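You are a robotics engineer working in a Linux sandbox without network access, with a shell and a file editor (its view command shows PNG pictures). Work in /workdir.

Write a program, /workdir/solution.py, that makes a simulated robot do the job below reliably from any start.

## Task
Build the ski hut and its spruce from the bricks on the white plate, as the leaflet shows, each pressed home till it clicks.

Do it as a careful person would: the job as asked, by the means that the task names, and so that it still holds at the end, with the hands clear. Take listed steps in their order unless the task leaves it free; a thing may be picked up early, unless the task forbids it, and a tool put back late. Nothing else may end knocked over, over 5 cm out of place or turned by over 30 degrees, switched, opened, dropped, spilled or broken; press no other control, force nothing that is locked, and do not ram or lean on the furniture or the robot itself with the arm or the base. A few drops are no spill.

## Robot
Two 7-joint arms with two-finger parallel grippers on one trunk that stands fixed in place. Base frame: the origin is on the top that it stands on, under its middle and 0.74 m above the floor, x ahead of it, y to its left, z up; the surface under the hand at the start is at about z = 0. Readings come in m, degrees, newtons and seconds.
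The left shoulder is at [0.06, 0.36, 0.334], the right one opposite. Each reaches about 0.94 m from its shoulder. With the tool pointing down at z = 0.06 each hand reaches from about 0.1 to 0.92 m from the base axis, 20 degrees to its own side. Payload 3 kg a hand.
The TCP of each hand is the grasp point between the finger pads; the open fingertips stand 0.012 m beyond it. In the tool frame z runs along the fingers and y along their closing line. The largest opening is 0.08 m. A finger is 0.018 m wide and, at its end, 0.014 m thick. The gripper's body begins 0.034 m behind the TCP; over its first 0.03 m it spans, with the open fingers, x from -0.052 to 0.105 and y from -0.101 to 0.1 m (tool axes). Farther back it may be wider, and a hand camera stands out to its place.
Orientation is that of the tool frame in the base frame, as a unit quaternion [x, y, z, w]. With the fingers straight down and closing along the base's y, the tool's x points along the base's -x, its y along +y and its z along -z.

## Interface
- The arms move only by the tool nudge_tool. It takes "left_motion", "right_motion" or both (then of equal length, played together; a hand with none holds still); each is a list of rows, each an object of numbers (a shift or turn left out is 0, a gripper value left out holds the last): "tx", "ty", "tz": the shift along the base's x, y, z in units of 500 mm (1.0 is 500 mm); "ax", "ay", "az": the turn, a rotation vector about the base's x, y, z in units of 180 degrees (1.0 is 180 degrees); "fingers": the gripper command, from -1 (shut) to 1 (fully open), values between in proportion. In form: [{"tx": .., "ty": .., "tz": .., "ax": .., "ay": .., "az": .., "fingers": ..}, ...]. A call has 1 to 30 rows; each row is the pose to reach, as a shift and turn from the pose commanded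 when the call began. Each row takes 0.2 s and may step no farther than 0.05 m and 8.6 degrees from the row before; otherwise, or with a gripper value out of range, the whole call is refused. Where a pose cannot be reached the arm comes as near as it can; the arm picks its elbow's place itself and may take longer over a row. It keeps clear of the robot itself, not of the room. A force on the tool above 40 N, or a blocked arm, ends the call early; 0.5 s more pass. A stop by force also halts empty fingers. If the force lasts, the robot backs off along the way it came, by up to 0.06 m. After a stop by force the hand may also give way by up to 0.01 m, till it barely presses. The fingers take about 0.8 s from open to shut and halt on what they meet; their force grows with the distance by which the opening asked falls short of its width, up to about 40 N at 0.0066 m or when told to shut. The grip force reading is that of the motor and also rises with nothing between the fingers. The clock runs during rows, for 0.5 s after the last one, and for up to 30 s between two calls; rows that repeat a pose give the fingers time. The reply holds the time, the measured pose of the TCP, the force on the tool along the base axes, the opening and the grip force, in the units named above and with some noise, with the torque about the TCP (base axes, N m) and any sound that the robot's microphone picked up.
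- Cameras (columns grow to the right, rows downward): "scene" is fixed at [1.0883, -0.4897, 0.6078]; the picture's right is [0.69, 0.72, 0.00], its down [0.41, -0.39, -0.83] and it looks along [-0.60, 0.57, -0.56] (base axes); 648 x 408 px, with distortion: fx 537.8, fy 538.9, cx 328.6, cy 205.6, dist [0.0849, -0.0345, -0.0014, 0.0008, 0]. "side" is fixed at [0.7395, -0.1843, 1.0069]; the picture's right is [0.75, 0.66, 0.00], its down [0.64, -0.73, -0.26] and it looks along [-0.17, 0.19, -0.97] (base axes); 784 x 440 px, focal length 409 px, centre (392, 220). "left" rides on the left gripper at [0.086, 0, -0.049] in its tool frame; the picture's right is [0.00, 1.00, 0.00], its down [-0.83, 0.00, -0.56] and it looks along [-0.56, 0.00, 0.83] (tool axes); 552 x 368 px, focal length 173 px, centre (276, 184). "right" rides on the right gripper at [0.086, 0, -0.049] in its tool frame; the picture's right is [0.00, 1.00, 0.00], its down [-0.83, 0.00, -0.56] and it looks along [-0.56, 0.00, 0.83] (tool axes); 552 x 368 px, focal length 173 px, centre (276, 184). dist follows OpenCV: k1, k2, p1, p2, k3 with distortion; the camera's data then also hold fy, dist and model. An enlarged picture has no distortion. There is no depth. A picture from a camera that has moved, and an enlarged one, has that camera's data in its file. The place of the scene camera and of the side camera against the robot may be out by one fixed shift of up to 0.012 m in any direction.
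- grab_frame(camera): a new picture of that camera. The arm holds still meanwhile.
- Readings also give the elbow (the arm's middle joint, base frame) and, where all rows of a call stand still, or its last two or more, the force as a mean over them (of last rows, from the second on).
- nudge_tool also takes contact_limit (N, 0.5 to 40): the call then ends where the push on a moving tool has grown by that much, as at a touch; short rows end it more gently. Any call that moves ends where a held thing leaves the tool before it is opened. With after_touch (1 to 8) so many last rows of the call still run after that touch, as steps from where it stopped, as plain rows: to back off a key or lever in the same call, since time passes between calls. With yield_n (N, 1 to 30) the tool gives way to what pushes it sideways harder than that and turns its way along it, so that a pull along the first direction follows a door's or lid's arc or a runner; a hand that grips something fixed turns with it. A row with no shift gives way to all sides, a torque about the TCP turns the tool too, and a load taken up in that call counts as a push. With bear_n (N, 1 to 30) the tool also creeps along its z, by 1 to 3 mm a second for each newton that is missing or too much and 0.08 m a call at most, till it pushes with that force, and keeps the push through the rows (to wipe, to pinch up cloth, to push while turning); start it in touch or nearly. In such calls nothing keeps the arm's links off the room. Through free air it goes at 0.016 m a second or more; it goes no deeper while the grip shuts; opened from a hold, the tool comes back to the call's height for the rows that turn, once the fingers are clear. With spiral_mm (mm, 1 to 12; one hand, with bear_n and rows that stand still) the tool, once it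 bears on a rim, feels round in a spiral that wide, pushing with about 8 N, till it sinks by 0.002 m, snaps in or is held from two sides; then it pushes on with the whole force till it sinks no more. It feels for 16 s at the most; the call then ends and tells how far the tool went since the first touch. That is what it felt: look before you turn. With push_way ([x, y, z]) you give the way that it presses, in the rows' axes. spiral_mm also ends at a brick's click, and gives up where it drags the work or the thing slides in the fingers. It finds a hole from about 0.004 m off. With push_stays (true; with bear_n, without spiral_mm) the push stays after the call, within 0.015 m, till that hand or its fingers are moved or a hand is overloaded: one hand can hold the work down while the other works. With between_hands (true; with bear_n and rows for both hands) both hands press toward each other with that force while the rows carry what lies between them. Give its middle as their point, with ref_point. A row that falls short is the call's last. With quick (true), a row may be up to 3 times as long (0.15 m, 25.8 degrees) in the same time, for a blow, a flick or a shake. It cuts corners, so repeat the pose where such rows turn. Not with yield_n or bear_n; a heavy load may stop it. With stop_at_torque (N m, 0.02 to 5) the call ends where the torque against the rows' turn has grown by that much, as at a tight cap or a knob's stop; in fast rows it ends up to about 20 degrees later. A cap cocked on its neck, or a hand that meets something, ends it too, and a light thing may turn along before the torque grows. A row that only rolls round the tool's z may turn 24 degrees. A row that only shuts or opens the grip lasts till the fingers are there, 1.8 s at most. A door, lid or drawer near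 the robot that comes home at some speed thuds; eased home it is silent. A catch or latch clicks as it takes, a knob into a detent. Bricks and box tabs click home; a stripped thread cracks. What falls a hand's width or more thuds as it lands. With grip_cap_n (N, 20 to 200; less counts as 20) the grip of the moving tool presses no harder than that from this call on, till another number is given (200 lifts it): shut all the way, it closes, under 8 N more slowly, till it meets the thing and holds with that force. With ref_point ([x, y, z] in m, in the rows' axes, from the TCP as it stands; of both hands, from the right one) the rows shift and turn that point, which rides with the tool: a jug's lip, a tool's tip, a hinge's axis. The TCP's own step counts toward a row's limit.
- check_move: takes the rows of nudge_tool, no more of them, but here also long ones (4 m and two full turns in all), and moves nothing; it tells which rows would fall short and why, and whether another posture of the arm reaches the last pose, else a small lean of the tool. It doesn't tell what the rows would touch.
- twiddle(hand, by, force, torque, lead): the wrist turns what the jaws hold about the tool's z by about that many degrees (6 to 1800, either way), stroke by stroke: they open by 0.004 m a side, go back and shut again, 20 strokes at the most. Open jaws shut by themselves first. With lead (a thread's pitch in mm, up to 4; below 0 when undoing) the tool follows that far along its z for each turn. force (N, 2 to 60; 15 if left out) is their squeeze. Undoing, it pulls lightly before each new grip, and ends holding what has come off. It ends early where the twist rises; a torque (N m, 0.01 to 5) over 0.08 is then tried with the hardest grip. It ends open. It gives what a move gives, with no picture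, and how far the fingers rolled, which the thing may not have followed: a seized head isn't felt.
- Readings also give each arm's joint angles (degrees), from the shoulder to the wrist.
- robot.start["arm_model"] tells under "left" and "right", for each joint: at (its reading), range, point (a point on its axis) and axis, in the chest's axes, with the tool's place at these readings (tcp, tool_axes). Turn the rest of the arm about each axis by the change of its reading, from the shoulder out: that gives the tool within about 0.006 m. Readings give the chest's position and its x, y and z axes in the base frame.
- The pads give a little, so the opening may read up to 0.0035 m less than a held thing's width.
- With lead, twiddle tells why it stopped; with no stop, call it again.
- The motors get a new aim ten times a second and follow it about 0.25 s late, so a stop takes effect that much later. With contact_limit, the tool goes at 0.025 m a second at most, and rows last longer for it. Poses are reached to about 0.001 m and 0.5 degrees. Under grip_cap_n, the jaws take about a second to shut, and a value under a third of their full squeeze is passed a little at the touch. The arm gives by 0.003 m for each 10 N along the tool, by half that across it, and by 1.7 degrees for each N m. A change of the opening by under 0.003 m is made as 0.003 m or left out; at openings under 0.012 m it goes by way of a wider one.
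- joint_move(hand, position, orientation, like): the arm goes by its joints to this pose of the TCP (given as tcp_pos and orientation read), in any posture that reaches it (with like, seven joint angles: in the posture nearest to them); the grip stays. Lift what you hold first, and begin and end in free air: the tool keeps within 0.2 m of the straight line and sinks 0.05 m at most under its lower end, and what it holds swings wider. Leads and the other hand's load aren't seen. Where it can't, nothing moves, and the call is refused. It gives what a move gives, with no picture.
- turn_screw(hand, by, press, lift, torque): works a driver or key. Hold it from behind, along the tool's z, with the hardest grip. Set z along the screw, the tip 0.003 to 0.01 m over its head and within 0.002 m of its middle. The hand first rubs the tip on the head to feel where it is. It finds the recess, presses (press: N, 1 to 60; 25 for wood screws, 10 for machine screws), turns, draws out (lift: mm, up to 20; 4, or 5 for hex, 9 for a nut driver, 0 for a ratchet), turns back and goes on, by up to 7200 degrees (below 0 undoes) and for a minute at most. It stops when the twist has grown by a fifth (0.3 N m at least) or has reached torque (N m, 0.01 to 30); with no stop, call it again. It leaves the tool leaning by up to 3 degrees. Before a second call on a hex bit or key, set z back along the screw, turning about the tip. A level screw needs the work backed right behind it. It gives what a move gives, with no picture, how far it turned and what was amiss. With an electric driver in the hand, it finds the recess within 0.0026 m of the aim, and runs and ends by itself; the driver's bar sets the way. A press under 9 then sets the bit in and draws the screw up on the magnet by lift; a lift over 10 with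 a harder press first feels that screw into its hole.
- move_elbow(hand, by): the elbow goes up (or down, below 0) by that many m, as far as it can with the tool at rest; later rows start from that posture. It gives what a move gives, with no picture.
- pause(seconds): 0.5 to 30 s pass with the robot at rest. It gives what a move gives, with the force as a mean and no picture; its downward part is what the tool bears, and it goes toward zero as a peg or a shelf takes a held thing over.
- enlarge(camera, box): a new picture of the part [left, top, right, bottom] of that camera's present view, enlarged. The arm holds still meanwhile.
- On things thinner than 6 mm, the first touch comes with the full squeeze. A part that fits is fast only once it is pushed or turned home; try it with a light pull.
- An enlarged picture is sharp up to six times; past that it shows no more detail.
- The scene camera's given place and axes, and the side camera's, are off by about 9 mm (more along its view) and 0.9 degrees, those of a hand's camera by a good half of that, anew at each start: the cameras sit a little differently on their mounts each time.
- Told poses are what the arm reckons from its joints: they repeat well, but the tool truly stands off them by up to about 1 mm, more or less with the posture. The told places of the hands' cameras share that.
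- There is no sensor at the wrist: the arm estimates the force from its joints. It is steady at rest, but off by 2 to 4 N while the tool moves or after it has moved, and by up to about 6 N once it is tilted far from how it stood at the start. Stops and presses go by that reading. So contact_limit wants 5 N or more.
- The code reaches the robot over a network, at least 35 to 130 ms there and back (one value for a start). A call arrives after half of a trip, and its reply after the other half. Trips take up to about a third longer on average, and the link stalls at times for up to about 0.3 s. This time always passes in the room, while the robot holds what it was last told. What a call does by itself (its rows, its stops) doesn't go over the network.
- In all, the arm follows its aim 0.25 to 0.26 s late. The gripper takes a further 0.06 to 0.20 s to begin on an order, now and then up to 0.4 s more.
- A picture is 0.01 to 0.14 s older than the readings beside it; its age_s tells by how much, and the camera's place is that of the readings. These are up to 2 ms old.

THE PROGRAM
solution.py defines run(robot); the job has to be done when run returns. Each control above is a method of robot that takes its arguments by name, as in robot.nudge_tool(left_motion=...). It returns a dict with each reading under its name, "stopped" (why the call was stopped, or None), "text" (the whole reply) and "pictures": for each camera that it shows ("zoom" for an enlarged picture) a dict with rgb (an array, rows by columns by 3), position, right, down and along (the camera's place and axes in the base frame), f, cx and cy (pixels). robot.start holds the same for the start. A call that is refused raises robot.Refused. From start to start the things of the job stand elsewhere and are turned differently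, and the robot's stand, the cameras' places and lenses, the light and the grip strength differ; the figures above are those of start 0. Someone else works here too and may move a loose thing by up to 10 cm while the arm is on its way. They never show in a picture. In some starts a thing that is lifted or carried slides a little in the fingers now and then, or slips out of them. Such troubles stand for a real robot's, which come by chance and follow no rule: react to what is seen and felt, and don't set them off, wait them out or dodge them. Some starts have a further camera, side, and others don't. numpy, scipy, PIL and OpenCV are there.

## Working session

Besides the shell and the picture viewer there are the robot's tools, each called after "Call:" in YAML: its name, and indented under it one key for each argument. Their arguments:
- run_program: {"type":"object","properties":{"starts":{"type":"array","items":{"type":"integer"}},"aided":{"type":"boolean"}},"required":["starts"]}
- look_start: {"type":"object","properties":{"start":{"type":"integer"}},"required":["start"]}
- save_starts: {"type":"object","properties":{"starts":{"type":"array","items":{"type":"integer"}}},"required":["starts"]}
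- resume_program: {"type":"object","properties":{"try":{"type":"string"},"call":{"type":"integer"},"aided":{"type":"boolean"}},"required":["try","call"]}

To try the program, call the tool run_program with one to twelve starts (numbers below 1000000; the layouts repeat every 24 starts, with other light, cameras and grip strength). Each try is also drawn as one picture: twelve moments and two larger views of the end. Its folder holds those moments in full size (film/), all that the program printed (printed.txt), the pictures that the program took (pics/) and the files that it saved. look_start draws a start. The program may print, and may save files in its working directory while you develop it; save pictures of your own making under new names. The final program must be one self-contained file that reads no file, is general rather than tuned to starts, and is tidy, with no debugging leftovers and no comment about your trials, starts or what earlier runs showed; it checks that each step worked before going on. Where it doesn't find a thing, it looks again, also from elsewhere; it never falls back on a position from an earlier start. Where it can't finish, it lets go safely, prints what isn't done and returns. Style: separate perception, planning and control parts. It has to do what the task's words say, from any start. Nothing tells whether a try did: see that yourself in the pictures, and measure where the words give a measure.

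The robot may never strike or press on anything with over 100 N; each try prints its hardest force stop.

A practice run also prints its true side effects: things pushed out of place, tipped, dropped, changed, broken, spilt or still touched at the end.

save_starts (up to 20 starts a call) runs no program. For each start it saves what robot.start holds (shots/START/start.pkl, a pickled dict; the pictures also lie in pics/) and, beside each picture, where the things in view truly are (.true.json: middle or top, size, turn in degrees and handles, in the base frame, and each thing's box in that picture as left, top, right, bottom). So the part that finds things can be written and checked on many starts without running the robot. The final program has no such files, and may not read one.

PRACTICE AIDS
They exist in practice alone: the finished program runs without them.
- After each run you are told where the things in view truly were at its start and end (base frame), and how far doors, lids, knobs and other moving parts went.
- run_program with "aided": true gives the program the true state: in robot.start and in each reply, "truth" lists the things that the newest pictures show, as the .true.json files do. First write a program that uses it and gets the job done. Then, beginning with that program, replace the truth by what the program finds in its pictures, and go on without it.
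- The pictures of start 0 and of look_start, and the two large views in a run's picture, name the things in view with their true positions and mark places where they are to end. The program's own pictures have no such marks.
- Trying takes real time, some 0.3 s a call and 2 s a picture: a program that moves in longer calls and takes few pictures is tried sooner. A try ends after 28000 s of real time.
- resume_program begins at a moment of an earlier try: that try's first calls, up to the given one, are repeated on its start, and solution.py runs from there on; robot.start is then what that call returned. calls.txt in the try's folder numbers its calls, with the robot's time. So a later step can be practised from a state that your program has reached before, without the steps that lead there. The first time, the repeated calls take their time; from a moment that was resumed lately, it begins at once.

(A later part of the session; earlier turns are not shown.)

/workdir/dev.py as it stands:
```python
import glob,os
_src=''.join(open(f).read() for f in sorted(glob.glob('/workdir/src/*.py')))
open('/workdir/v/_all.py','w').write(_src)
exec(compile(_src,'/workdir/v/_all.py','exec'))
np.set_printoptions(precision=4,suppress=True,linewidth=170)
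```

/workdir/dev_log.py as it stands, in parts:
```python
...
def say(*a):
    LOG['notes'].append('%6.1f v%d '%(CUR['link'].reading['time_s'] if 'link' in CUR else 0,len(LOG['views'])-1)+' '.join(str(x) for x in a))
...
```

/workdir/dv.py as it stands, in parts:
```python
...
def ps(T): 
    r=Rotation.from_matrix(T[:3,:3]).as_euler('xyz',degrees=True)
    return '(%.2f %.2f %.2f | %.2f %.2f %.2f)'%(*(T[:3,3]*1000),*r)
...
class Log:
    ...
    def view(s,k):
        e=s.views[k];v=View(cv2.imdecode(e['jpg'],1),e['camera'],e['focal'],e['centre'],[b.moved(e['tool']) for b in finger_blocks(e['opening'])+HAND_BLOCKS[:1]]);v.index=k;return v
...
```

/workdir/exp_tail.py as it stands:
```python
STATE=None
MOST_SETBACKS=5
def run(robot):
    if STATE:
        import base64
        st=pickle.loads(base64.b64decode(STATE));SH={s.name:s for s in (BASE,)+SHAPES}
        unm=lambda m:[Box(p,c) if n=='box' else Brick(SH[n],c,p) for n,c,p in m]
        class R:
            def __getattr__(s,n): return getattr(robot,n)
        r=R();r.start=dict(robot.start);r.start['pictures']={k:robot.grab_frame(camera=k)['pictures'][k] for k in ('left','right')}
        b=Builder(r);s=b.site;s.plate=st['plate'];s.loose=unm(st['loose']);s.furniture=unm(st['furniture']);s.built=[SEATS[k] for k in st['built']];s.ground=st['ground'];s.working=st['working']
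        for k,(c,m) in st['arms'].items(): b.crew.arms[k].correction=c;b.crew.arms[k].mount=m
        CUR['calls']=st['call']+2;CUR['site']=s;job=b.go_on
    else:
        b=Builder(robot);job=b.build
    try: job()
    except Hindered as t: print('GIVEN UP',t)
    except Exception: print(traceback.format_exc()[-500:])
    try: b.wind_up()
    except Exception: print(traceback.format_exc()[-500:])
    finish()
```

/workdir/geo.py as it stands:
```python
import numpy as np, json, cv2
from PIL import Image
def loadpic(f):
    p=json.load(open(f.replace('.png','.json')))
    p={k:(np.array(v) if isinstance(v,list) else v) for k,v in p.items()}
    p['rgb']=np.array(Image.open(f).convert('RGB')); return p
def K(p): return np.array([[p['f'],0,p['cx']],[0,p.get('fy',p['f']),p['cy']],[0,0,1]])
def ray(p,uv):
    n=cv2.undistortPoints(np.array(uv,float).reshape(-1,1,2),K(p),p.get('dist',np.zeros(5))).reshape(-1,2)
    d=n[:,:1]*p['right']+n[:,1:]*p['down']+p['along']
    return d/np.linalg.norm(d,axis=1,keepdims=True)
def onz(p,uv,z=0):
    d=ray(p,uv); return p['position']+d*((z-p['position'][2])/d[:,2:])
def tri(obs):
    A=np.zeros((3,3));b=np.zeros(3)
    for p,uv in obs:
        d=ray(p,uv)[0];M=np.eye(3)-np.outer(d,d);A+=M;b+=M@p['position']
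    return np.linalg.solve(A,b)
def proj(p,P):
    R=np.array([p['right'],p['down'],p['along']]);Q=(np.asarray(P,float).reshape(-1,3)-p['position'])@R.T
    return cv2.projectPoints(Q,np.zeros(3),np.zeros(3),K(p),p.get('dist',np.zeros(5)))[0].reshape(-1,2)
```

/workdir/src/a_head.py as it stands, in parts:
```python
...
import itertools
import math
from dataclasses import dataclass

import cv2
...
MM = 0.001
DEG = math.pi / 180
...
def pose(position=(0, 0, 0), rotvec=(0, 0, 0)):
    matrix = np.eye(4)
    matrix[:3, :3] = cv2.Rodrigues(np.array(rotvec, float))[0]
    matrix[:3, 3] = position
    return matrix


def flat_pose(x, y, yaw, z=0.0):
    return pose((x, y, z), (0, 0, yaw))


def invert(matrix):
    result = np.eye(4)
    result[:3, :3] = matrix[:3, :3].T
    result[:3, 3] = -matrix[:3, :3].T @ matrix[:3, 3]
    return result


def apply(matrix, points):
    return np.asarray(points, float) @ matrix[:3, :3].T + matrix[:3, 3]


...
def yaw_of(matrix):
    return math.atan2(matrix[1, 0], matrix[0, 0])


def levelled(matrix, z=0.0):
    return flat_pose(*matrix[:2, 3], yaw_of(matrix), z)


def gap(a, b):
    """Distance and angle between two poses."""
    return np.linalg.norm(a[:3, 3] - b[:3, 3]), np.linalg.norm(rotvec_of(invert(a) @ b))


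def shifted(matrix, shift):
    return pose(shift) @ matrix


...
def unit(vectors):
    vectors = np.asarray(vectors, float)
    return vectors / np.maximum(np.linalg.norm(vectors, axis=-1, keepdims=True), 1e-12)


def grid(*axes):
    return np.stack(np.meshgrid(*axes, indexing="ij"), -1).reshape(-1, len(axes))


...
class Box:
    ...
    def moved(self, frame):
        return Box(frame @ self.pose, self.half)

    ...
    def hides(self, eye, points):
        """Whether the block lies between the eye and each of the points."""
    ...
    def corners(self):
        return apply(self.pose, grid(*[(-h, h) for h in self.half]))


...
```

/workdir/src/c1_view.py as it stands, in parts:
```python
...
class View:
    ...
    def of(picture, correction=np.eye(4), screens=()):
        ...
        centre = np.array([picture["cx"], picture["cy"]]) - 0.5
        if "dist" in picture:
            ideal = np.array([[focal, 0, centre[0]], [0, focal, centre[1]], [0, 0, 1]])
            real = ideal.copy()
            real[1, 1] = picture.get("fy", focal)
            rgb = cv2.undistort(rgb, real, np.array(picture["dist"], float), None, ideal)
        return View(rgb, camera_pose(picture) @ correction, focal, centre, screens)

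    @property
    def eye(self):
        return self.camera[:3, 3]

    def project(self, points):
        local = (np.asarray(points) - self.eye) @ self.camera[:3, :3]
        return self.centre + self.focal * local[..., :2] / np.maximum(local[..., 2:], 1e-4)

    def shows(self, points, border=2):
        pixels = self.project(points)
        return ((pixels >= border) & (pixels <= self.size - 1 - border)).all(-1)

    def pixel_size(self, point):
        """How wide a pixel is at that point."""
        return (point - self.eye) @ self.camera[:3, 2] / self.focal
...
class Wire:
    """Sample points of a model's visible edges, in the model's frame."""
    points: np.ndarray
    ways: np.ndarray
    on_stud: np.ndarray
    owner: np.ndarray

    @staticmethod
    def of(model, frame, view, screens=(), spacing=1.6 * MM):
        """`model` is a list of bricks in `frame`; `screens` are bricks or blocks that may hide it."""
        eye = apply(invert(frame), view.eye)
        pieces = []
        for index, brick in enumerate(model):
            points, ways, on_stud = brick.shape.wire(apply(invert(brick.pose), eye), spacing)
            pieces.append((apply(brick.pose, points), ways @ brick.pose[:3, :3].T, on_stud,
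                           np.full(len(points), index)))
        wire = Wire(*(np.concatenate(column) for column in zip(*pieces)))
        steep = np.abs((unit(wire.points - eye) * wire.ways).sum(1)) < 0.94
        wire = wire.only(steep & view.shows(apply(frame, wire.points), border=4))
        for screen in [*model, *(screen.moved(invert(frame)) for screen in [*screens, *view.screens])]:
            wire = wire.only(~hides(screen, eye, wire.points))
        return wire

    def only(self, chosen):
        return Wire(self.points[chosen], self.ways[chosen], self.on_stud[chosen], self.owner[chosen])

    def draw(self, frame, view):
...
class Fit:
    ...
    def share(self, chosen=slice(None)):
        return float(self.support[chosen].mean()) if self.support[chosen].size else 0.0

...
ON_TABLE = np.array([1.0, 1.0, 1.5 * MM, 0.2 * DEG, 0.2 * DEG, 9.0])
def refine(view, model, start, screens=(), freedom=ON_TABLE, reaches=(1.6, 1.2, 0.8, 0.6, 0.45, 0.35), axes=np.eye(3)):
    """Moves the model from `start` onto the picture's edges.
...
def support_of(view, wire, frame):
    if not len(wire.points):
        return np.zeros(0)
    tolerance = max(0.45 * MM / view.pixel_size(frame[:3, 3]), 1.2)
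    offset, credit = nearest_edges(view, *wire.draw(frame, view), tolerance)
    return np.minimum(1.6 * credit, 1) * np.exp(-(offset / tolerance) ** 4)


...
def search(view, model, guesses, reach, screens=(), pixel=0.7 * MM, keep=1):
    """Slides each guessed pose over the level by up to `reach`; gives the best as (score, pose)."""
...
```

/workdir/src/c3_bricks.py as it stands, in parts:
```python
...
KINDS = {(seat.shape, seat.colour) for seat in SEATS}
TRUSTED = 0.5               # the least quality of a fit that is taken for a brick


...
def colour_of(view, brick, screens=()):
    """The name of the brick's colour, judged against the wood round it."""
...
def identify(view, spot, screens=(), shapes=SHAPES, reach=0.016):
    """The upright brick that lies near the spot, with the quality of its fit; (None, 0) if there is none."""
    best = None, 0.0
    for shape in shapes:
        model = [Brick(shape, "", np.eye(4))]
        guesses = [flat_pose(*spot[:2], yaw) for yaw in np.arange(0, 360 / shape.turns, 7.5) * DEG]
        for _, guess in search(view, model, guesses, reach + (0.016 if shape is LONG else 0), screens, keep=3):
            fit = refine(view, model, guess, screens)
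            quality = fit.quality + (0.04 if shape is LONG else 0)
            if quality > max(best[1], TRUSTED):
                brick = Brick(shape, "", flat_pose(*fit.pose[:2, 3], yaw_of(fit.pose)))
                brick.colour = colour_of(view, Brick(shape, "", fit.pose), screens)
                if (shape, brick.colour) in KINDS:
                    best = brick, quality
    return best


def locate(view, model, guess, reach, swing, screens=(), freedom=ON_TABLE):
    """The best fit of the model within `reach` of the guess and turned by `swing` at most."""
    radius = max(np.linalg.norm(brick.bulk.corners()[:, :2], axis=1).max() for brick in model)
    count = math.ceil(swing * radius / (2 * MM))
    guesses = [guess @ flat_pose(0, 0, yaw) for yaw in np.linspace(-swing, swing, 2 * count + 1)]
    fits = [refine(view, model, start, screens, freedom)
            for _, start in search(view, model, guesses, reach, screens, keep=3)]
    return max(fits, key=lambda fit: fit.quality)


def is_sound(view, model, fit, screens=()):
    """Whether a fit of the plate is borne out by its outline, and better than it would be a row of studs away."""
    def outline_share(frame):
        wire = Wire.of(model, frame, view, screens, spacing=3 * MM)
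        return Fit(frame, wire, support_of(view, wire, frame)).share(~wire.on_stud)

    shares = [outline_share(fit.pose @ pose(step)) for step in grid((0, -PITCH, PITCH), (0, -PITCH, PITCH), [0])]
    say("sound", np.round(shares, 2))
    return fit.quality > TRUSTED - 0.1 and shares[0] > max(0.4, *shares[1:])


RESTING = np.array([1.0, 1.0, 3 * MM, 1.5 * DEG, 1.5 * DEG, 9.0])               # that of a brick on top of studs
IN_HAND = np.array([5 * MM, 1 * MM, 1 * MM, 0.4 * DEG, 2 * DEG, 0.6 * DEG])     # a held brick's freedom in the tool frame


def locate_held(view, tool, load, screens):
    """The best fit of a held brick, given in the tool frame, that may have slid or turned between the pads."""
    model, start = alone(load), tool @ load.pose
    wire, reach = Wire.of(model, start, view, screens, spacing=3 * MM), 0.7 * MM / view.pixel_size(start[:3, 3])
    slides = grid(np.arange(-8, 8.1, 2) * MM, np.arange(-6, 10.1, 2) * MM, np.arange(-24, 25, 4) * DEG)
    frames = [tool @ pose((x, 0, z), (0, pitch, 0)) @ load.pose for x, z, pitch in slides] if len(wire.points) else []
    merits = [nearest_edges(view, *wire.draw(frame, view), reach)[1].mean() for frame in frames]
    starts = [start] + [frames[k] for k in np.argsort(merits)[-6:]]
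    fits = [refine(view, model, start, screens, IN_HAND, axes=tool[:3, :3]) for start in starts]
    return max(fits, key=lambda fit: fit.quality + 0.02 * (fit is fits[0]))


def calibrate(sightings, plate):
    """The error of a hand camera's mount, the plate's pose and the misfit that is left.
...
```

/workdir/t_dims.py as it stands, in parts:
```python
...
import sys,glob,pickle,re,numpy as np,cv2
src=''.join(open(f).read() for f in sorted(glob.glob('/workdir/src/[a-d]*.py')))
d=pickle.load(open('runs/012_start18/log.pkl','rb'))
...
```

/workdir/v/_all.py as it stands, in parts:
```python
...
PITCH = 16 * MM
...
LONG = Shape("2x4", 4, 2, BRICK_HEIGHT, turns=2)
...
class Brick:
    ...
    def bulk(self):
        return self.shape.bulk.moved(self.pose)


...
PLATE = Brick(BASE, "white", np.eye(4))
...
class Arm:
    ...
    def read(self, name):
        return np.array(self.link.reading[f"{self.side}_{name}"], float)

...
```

```bash
cd /workdir && cp -r src v/src_016 && python - <<'E'
def sub(p,*pairs):
    p='/workdir/src/'+p;s=open(p).read()
    for a,b in pairs:
        assert s.count(a)==1,(p,a,s.count(a));s=s.replace(a,b)
    open(p,'w').write(s)
sub('a_head.py',('import math\n','import math\nimport re\n'))
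sub('c1_view.py',
('''    owner: np.ndarray

''','''    in_sight: float = 1.0       # the share of the edges that face the eye which the picture shows

'''),
('''        for index, brick in enumerate(model):
            points, ways, on_stud = brick.shape.wire(apply(invert(brick.pose), eye), spacing)
            pieces.append((apply(brick.pose, points), ways @ brick.pose[:3, :3].T, on_stud,
                           np.full(len(points), index)))
        wire = Wire(*(np.concatenate(column) for column in zip(*pieces)))
        steep = np.abs((unit(wire.points - eye) * wire.ways).sum(1)) < 0.94
        wire = wire.only(steep & view.shows(apply(frame, wire.points), border=4))
        for screen in [*model, *(screen.moved(invert(frame)) for screen in [*screens, *view.screens])]:
            wire = wire.only(~hides(screen, eye, wire.points))
        return wire

    def only(self, chosen):
        return Wire(self.points[chosen], self.ways[chosen], self.on_stud[chosen], self.owner[chosen])
''','''        for brick in model:
            points, ways, on_stud = brick.shape.wire(apply(invert(brick.pose), eye), spacing)
            pieces.append((apply(brick.pose, points), ways @ brick.pose[:3, :3].T, on_stud))
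        wire = Wire(*(np.concatenate(column) for column in zip(*pieces)))
        wire = wire.only(np.abs((unit(wire.points - eye) * wire.ways).sum(1)) < 0.94).behind(model, eye)
        facing = len(wire.points)
        wire = wire.only(view.shows(apply(frame, wire.points), border=4))
        wire = wire.behind([screen.moved(invert(frame)) for screen in [*screens, *view.screens]], eye)
        wire.in_sight = len(wire.points) / max(facing, 1)
        return wire

    def only(self, chosen):
        return Wire(self.points[chosen], self.ways[chosen], self.on_stud[chosen])

    def behind(self, screens, eye):
        """What is left to see behind the screens."""
        wire = self
        for screen in screens:
            wire = wire.only(~hides(screen, eye, wire.points))
        return wire
'''),
('''    @property
    def quality(self):
        return (self.share(self.wire.on_stud) + self.share(~self.wire.on_stud)) / 2
''','''    @property
    def quality(self):
        """0 to 1: how well studs and body are borne out; with few points in sight, either counts for less."""
        groups = self.wire.on_stud, ~self.wire.on_stud
        weights = [min(group.sum(), 20) for group in groups]
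        return sum(weight * self.share(group) for weight, group in zip(weights, groups)) / max(sum(weights), 20)
'''))
sub('c3_bricks.py',
('''TRUSTED = 0.5               # the least quality of a fit that is taken for a brick
''','''TRUSTED, PASSABLE = 0.58, 0.4       # the least quality of a fit that names a brick, and of one that follows a known one
'''),
('''    """The upright brick that lies near the spot, with the quality of its fit; (None, 0) if there is none."""
    best = None, 0.0
    for shape in shapes:
        model = [Brick(shape, "", np.eye(4))]
        guesses = [flat_pose(*spot[:2], yaw) for yaw in np.arange(0, 360 / shape.turns, 7.5) * DEG]
        for _, guess in search(view, model, guesses, reach + (0.016 if shape is LONG else 0), screens, keep=3):
            fit = refine(view, model, guess, screens)
            quality = fit.quality + (0.04 if shape is LONG else 0)
            if quality > max(best[1], TRUSTED):
                brick = Brick(shape, "", flat_pose(*fit.pose[:2, 3], yaw_of(fit.pose)))
                brick.colour = colour_of(view, Brick(shape, "", fit.pose), screens)
                if (shape, brick.colour) in KINDS:
                    best = brick, quality
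    return best


def locate(view, model, guess, reach, swing, screens=(), freedom=ON_TABLE):
    """The best fit of the model within `reach` of the guess and turned by `swing` at most."""
    radius = max(np.linalg.norm(brick.bulk.corners()[:, :2], axis=1).max() for brick in model)
    count = math.ceil(swing * radius / (2 * MM))
    guesses = [guess @ flat_pose(0, 0, yaw) for yaw in np.linspace(-swing, swing, 2 * count + 1)]
    fits = [refine(view, model, start, screens, freedom)
            for _, start in search(view, model, guesses, reach, screens, keep=3)]
    return max(fits, key=lambda fit: fit.quality)


def is_sound(view, model, fit, screens=()):
    """Whether a fit of the plate is borne out by its outline, and better than it would be a row of studs away."""
    def outline_share(frame):
        wire = Wire.of(model, frame, view, screens, spacing=3 * MM)
        return Fit(frame, wire, support_of(view, wire, frame)).share(~wire.on_stud)

    shares = [outline_share(fit.pose @ pose(step)) for step in grid((0, -PITCH, PITCH), (0, -PITCH, PITCH), [0])]
    say("sound", np.round(shares, 2))
    return fit.quality > TRUSTED - 0.1 and shares[0] > max(0.4, *shares[1:])


RESTING = np.array([1.0, 1.0, 3 * MM, 1.5 * DEG, 1.5 * DEG, 9.0])               # that of a brick on top of studs
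IN_HAND = np.array([5 * MM, 1 * MM, 1 * MM, 0.4 * DEG, 2 * DEG, 0.6 * DEG])     # a held brick's freedom in the tool frame
''','''    """The upright brick that lies near the spot and in full sight, or None."""
    best, best_quality = None, TRUSTED
    for shape in shapes:
        model = [Brick(shape, "", np.eye(4))]
        guesses = [flat_pose(*spot[:2], yaw) for yaw in np.arange(0, 360 / shape.turns, 7.5) * DEG]
        for _, guess in search(view, model, guesses, reach + (PITCH if shape is LONG else 0), screens, keep=3):
            fit = refine(view, model, guess, screens)
            quality = fit.quality + (0.04 if shape is LONG else 0)
            if quality > best_quality:
                colour = colour_of(view, Brick(shape, "", fit.pose), screens)
                if (shape, colour) in KINDS:
                    best = Brick(shape, colour, levelled(fit.pose)) if fit.wire.in_sight > 0.8 else None
                    best_quality = quality
    return best


def locate(view, model, guess, reach, swing, screens=(), freedom=ON_TABLE, depths=(0,)):
    """The best fit of the model within `reach` of the guess, turned by `swing` at most, at one of the `depths` behind it."""
    radius = max(np.linalg.norm(brick.bulk.corners()[:, :2], axis=1).max() for brick in model)
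    count, away = math.ceil(swing * radius / (2 * MM)), unit(guess[:3, 3] - view.eye)
    guesses = [shifted(guess, depth * away) @ flat_pose(0, 0, yaw)
               for yaw in np.linspace(-swing, swing, 2 * count + 1) for depth in depths]
    fits = [refine(view, model, start, screens, freedom)
            for _, start in search(view, model, guesses, reach, screens, keep=3)]
    return max(fits, key=lambda fit: fit.quality)


UNCALIBRATED = np.array([1.0, 1.0, 8 * MM, 1.5 * DEG, 1.5 * DEG, 9.0])          # the plate's freedom before a camera is calibrated
RESTING = np.array([1.0, 1.0, 3 * MM, 1.5 * DEG, 1.5 * DEG, 9.0])               # that of a brick on top of studs
IN_HAND = np.array([5 * MM, 1 * MM, 1 * MM, 0.4 * DEG, 2 * DEG, 0.6 * DEG])     # that of a held brick, in the tool frame


def locate_bare_plate(view, guess, swing):
    """The fit of the plate in the picture of a camera whose place is still in doubt, or None."""
    fit = locate(view, [PLATE], guess, 0.016, swing, freedom=UNCALIBRATED, depths=np.arange(-24, 25, 6) * MM)
    for _ in range(2):
        fit = refine(view, [PLATE], fit.pose, freedom=UNCALIBRATED)
    return fit if fit.quality > TRUSTED and is_sound(view, [PLATE], fit) else None


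def is_sound(view, model, fit, screens=()):
    """Whether a fit is borne out by the outlines, and wouldn't be clearly better a row of studs away."""
    def outline_support(frame):
        wire = Wire.of(model, frame, view, screens, spacing=3 * MM)
        return support_of(view, wire, frame)[~wire.on_stud]

    own, *rivals = (outline_support(fit.pose @ pose(step)) for step in grid((0, -PITCH, PITCH), (0, -PITCH, PITCH), [0]))
    evidence = (own - PASSABLE).sum()
    return fit.quality > PASSABLE and evidence > 0 and all((rival - PASSABLE).sum() < 1.2 * evidence + 3 for rival in rivals)
'''),
('''    slides = grid(np.arange(-8, 8.1, 2) * MM, np.arange(-6, 10.1, 2) * MM, np.arange(-24, 25, 4) * DEG)
''','''    slides = grid(np.arange(-10, 10.1, 2) * MM, np.arange(-6, 10.1, 2) * MM, np.arange(-24, 25, 4) * DEG)
'''),
('''    starts = [start] + [frames[k] for k in np.argsort(merits)[-6:]]
''','''    starts = [start, *(start @ pose((x, 0, 0)) for x in (-PITCH, PITCH)), *(frames[k] for k in np.argsort(merits)[-6:])]
'''))
E
cat > t_cal.py <<'E'
from dv import *
import sys
L=Log(sys.argv[1]);S=[]
for f in L.fits:
    if f['model'] and f['model'][0][0]=='base plate' and len(f['model'])==1 and L.views[f['view']]['t']<90 and 'guess' in f:
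        v=L.view(f['view']);t=time.time();far=v.eye[2]>0.3
        g=locate_bare_plate(v,f['guess'],(6 if far else 2)*DEG)
        print(f['view'],L.views[f['view']]['side'],'old %.2f'%f['q'],ps(g.pose) if g else None,'%.2f'%g.quality if g else '','%.1fs'%(time.time()-t))
        if g: S.append((L.views[f['view']]['side'],L.views[f['view']]['told'],invert(v.camera)@g.pose,g.pose))
for side in ('left','right'):
    ref=S[0][3]
    s=[(c,min((m@flat_pose(0,0,a) for a in (0,math.pi)),key=lambda m:gap(c@m,ref)[1])) for h,c,m,p in S if h==side]
    r=calibrate(s,ref);print(side,len(s),ps(r[0]),ps(r[1]),r[2]*1e3)
E
python t_cal.py 016_start4
```

```text
1 left old 0.84 (475.15 -48.42 -5.28 | -0.71 0.49 -101.49) 0.84 1.0s
3 left old 0.76 (480.11 -45.92 -8.57 | -0.11 0.72 -101.59) 0.76 1.0s
5 right old 0.66 (484.54 -48.66 -14.24 | 0.39 -0.33 -101.81) 0.89 0.9s
7 right old 0.56 (481.54 -49.47 -12.35 | 0.27 0.10 -101.77) 0.82 1.0s
8 right old 0.40 (478.45 -52.54 -6.10 | -0.30 0.49 -101.96) 0.92 0.6s
9 right old 0.41 (479.90 -48.35 -5.80 | 0.40 0.15 -101.82) 0.89 0.5s
10 right old 0.49 (484.52 -49.40 -6.26 | 0.21 -0.64 -101.83) 0.89 0.5s
11 right old 0.51 (482.65 -53.90 -5.63 | -0.61 -0.33 -101.95) 0.92 0.5s
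44 left old 0.91 (482.47 -52.07 -1.30 | -0.04 -0.25 -101.38) 0.91 0.5s
45 left old 0.87 (481.91 -51.60 0.45 | 0.08 0.08 -101.26) 0.87 0.5s
46 left old 0.89 (481.40 -51.92 -0.03 | -0.05 0.06 -101.10) 0.89 0.5s
47 left old 0.83 (482.19 -51.86 -0.08 | -0.09 -0.04 -101.23) 0.83 0.5s
left 6 (0.64 2.25 -5.50 | -0.74 0.02 -0.25) (481.80 -51.72 0.00 | 0.00 0.00 -101.20) 0.214768084973763
right 6 (-3.93 0.10 -14.28 | -0.00 0.47 -0.22) (481.40 -51.12 0.00 | 0.00 0.00 -101.40) 0.1792651481022297
```

```bash
cd /workdir && ls && wc -l src/*.py && cat build.sh && cat src/a_head.py src/b_parts.py
```

```text
build.sh
dev.py
dev_log.py
dv.py
exp_a.py
exp_tail.py
geo.py
lib0.py
mont.py
nt.sh
pics
resume.py
runs
shots
solution.py
src
start0
t_blob.py
t_cal.py
t_chk.py
t_chk2.py
t_chk3.py
t_chk4.py
t_dbg.py
t_dims.py
t_hard.py
t_miss.py
t_ov.py
t_plan.py
t_room.py
t_truth.py
tr.py
v
   126 src/a_head.py
   170 src/b_parts.py
   268 src/c1_view.py
   124 src/c2_room.py
   206 src/c3_bricks.py
   142 src/d_kin.py
   361 src/e_plan.py
    68 src/f_site.py
   136 src/g_arm.py
   189 src/h_job.py
   166 src/i_build.py
    93 src/j_run.py
  2049 total
cd /workdir; cat src/*.py dev_log.py exp_tail.py > solution.py; python -c "import solution"
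"""Builds the ski hut and its spruce on the white plate, brick by brick, as the leaflet shows.

Perception fits wire models of the bricks to the hand cameras' pictures, planning chooses arms,
grasps and paths that keep clear of the room, and control carries them out and checks each step.
Lengths are in metres, angles in radians; poses are 4x4 matrices in the base frame.
"""
import copy
import itertools
import math
import re
from dataclasses import dataclass

import cv2
import numpy as np
from scipy import ndimage
from scipy.optimize import least_squares
from scipy.spatial.transform import Rotation

MM = 0.001
DEG = math.pi / 180


# ======================================================================================
# Geometry
# ======================================================================================

def pose(position=(0, 0, 0), rotvec=(0, 0, 0)):
    matrix = np.eye(4)
    matrix[:3, :3] = cv2.Rodrigues(np.array(rotvec, float))[0]
    matrix[:3, 3] = position
    return matrix


def flat_pose(x, y, yaw, z=0.0):
    return pose((x, y, z), (0, 0, yaw))


def invert(matrix):
    result = np.eye(4)
    result[:3, :3] = matrix[:3, :3].T
    result[:3, 3] = -matrix[:3, :3].T @ matrix[:3, 3]
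    return result


def apply(matrix, points):
    return np.asarray(points, float) @ matrix[:3, :3].T + matrix[:3, 3]


def rotvec_of(matrix):
    return Rotation.from_matrix(matrix[..., :3, :3]).as_rotvec()


def yaw_of(matrix):
    return math.atan2(matrix[1, 0], matrix[0, 0])


def levelled(matrix, z=0.0):
    return flat_pose(*matrix[:2, 3], yaw_of(matrix), z)


def gap(a, b):
    """Distance and angle between two poses."""
    return np.linalg.norm(a[:3, 3] - b[:3, 3]), np.linalg.norm(rotvec_of(invert(a) @ b))


def shifted(matrix, shift):
    return pose(shift) @ matrix


def raised(matrix, height):
    return shifted(matrix, (0, 0, height))


def unit(vectors):
    vectors = np.asarray(vectors, float)
    return vectors / np.maximum(np.linalg.norm(vectors, axis=-1, keepdims=True), 1e-12)


def grid(*axes):
    return np.stack(np.meshgrid(*axes, indexing="ij"), -1).reshape(-1, len(axes))


FINGERS_DOWN = pose(rotvec=(0, math.pi, 0))


@dataclass
class Box:
    """A block given by the pose of its middle and its half sizes."""
    pose: np.ndarray
    half: np.ndarray

    @classmethod
    def between(cls, low, high, frame=np.eye(4)):
        low, high = np.array(low, float), np.array(high, float)
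        return cls(frame @ pose((low + high) / 2), (high - low) / 2)

    def moved(self, frame):
        return Box(frame @ self.pose, self.half)

    def distance(self, points):
        """Signed distance of the points from the block."""
        excess = np.abs((points - self.pose[:3, 3]) @ self.pose[:3, :3]) - self.half
        return np.linalg.norm(np.maximum(excess, 0), axis=-1) + np.minimum(excess.max(-1), 0)

    def hides(self, eye, points):
        """Whether the block lies between the eye and each of the points."""
        start = (eye - self.pose[:3, 3]) @ self.pose[:3, :3]
        way = (points - eye) @ self.pose[:3, :3]
        way = np.where(np.abs(way) < 1e-12, 1e-12, way)
        a, b = (-self.half - start) / way, (self.half - start) / way
        enter, leave = np.minimum(a, b).max(-1), np.maximum(a, b).min(-1)
        return (enter < leave) & (enter < 1) & (leave > 0)

    def corners(self):
        return apply(self.pose, grid(*[(-h, h) for h in self.half]))


class Post(Box):
    """The upright cylinder that fills a block."""

    def distance(self, points):
        local = points - self.pose[:3, 3]
        excess = np.stack([np.hypot(local[..., 0], local[..., 1]), np.abs(local[..., 2])], -1) - self.half[1:]
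        return np.linalg.norm(np.maximum(excess, 0), axis=-1) + np.minimum(excess.max(-1), 0)


# ======================================================================================
# The bricks and the leaflet's steps
# ======================================================================================

PITCH = 16 * MM
BRICK_HEIGHT, PLATE_HEIGHT, LIP_HEIGHT = 19.2 * MM, 6.4 * MM, 7.0 * MM
STUD_HEIGHT, STUD_RADIUS, STUD_BORE = 4.1 * MM, 4.65 * MM, 2.82 * MM
PLAY = 0.25 * MM            # by how much a brick's wall stands inside its grid cell
SKIN = 0.2 * MM             # how deep a line of sight must cut into a solid to be blocked


class Shape:
    """A kind of brick. Its frame sits in the middle of its underside; a slope falls toward +x."""

    def __init__(self, name, length, width, height, turns):
        self.name, self.height, self.turns = name, height, turns
        self.half = np.array([length, width]) * PITCH / 2 - PLAY
        self.block = Box.between((*-self.half, 0), (*self.half, height))
        self.bulk = Box.between((*-self.half, 0), (*self.half, height + STUD_HEIGHT))
        self.studs = grid((np.arange(length) - (length - 1) / 2) * PITCH,
                          (np.arange(width) - (width - 1) / 2) * PITCH, [height])
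        x, y = self.half
        profile = [(-x, 0), (x, 0), (x, height), (-x, height)]
        if name == "slope":
            profile[2:3] = [(x, LIP_HEIGHT), (0, height)]
            self.studs = self.studs[self.studs[:, 0] < 0]
        sides = list(zip(profile, profile[1:] + profile[:1]))
        self.edges = [((a, s, b), (c, s, d)) for (a, b), (c, d) in sides for s in (-y, y)]
        self.edges += [((a, -y, b), (a, y, b)) for a, b in profile]
        normals = [unit((d - b, 0, a - c)) for (a, b), (c, d) in sides] + [(0, 1, 0), (0, -1, 0)]
        if name == "round":
            rim = np.arange(24) * 15 * DEG
            normals = [(math.cos(a), math.sin(a), 0) for a in rim] + [(0, 0, 1), (0, 0, -1)]
            self.corners = np.array([(x * math.cos(a), x * math.sin(a), z) for a in rim for z in (0, height)])
            self.edges = []
        else:
            self.corners = np.array([(a, s, b) for a, b in profile for s in (-y, y)])
        self.normals = np.array(normals, float)
        self.offsets = (self.corners @ self.normals.T).max(0)
        self.crown = self._crown()

    def _crown(self):
        """Points all over the upper side, studs included: what a hand from above would meet."""
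        points = grid(*[np.linspace(-h, h, 2 * round(h / (6 * MM)) + 1) for h in self.half], [self.height])
        if self.name == "slope":
            points[:, 2] -= np.maximum(points[:, 0], 0) / self.half[0] * (self.height - LIP_HEIGHT)
        if self.name == "round":
            points[:, :2] /= np.maximum(1, np.linalg.norm(points[:, :2], axis=1, keepdims=True) / self.half[0])
        rim = np.array([(1, 0, 0), (0, 1, 0), (-1, 0, 0), (0, -1, 0)]) * STUD_RADIUS + (0, 0, STUD_HEIGHT)
        return np.concatenate([points, (self.studs[:, None] + rim).reshape(-1, 3)])

    def alike(self, frame):
        """The poses in which a brick of this shape looks as it does in `frame`."""
        return [frame @ flat_pose(0, 0, 2 * math.pi * k / self.turns) for k in range(self.turns)]

    def wire(self, eye, spacing):
        """Points on the edges as seen from the eye, their directions, and which are on studs."""
        pieces = [line(a, b, spacing) for a, b in self.edges]
        if self.name == "round":
            pieces += [circle((0, 0, z), self.half[0], spacing) for z in (0, self.height)]
            pieces += flanks((0, 0, 0), self.half[0], self.height, eye, spacing)
        on_body = sum(len(points) for points, _ in pieces)
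        rings = [circle((0, 0, z), radius, spacing) for z, radius in
                 ((STUD_HEIGHT, STUD_RADIUS), (STUD_HEIGHT, STUD_BORE), (0, STUD_RADIUS))]
        for stud in self.studs:
            pieces += [(points + stud, ways) for points, ways in rings]
            pieces += flanks(stud, STUD_RADIUS, STUD_HEIGHT, eye, spacing)
        points, ways = (np.concatenate(column) for column in zip(*pieces))
        return points, ways, np.arange(len(points)) >= on_body

    def hides(self, eye, points):
        """Whether the body or a stud lies between the eye and each point (all in the brick's frame)."""
        way = points - eye
        hidden = np.zeros(len(points), bool)
        near = np.flatnonzero(self.bulk.hides(eye, points))
        way = way[near]
        rate = way @ self.normals.T
        rate = np.where(np.abs(rate) < 1e-12, 1e-12, rate)
        cut = (self.offsets - SKIN - self.normals @ eye) / rate
        enter, leave = np.where(rate < 0, cut, 0).max(1), np.where(rate > 0, cut, 1).min(1)
        blocked = enter < leave
        rise = np.where(np.abs(way[:, 2]) < 1e-12, 1e-12, way[:, 2])
        cuts = (self.height + np.array([[0], [STUD_HEIGHT - SKIN]]) - eye[2]) / rise
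        first, last = np.maximum(cuts.min(0), 0), np.minimum(cuts.max(0), 1)
        towards = self.studs[:, :2] - eye[:2]
        square = np.maximum((way[:, :2] ** 2).sum(1), 1e-12)[:, None]
        along = way[:, :2] @ towards.T
        closest = np.clip(along / square, first[:, None], last[:, None])
        miss = (towards ** 2).sum(1) - 2 * closest * along + closest ** 2 * square
        hidden[near] = blocked | ((first < last) & (miss < (STUD_RADIUS - SKIN) ** 2).any(1))
        return hidden


def line(a, b, spacing):
    a, b = np.array(a, float), np.array(b, float)
    count = max(1, round(np.linalg.norm(b - a) / spacing))
    return a + ((np.arange(count) + 0.5) / count)[:, None] * (b - a), np.tile(unit(b - a), (count, 1))


def circle(centre, radius, spacing):
    count = 4 * max(1, round(math.pi * radius / spacing / 2))
    angles = (np.arange(count) + 0.5) * 2 * math.pi / count
    cos, sin, zero = np.cos(angles), np.sin(angles), np.zeros(count)
    return centre + radius * np.stack([cos, sin, zero], 1), np.stack([-sin, cos, zero], 1)


def flanks(foot, radius, height, eye, spacing):
    """The two outline edges of an upright cylinder."""
    dx, dy = eye[0] - foot[0], eye[1] - foot[1]
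    spread = math.acos(min(1.0, radius / max(math.hypot(dx, dy), 1e-9)))
    feet = [np.add(foot, (radius * math.cos(a), radius * math.sin(a), 0))
            for a in (math.atan2(dy, dx) - spread, math.atan2(dy, dx) + spread)]
    return [line(a, a + (0, 0, height), spacing) for a in feet]


BASE = Shape("base plate", 8, 6, PLATE_HEIGHT, turns=2)
LONG = Shape("2x4", 4, 2, BRICK_HEIGHT, turns=2)
SQUARE = Shape("2x2", 2, 2, BRICK_HEIGHT, turns=4)
SLOPE = Shape("slope", 2, 2, BRICK_HEIGHT, turns=1)
ROUND = Shape("round", 2, 2, BRICK_HEIGHT, turns=4)
FLAT = Shape("flat 2x2", 2, 2, PLATE_HEIGHT, turns=4)
SHAPES = (LONG, SQUARE, SLOPE, ROUND, FLAT)


@dataclass(eq=False)
class Brick:
    shape: Shape
    colour: str
    pose: np.ndarray

    def __str__(self):
        return f"{self.colour} {self.shape.name}"

    def like(self, other):
        return self.shape is other.shape and self.colour == other.colour

    def moved(self, frame):
        return Brick(self.shape, self.colour, frame @ self.pose)

    @property
    def bulk(self):
        return self.shape.bulk.moved(self.pose)


def alone(brick):
    """A model that holds just this brick, in its own frame."""
    return [Brick(brick.shape, brick.colour, np.eye(4))]


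def seat(shape, colour, x, y, layer, turn=0):
    """A brick at its place on the plate: x and y in studs from the plate's middle, turn in degrees."""
    return Brick(shape, colour, flat_pose(x * PITCH, y * PITCH, turn * DEG, PLATE_HEIGHT + layer * BRICK_HEIGHT))


STEPS = {                   # by the leaflet's numbers; step 1 is the plate itself
    2: [seat(LONG, "brown", -2, 1, 0)],
    3: [seat(SQUARE, "brown", -3, -1, 0), seat(SQUARE, "yellow", -1, -1, 0)],
    4: [seat(LONG, "brown", -3, 0, 1, 90), seat(LONG, "brown", -1, 0, 1, 90)],
    5: [seat(SLOPE, "red", -3, 1, 2, 180), seat(SLOPE, "red", -1, 1, 2)],
    6: [seat(SLOPE, "red", -3, -1, 2, 180), seat(SLOPE, "red", -1, -1, 2)],
    7: [seat(FLAT, "white", -2, -1, 3), seat(SQUARE, "grey", -2, 1, 3)],
    8: [seat(ROUND, "brown", 3, 0, 0)],
    9: [seat(LONG, "green", 3, 0, 1, 90)],
    10: [seat(SLOPE, "green", 3, -1, 2, -90), seat(SLOPE, "green", 3, 1, 2, 90)],
    11: [seat(SQUARE, "green", 3, 0, 3)],
}
SEATS = [brick for step in STEPS.values() for brick in step]
PLATE = Brick(BASE, "white", np.eye(4))
```

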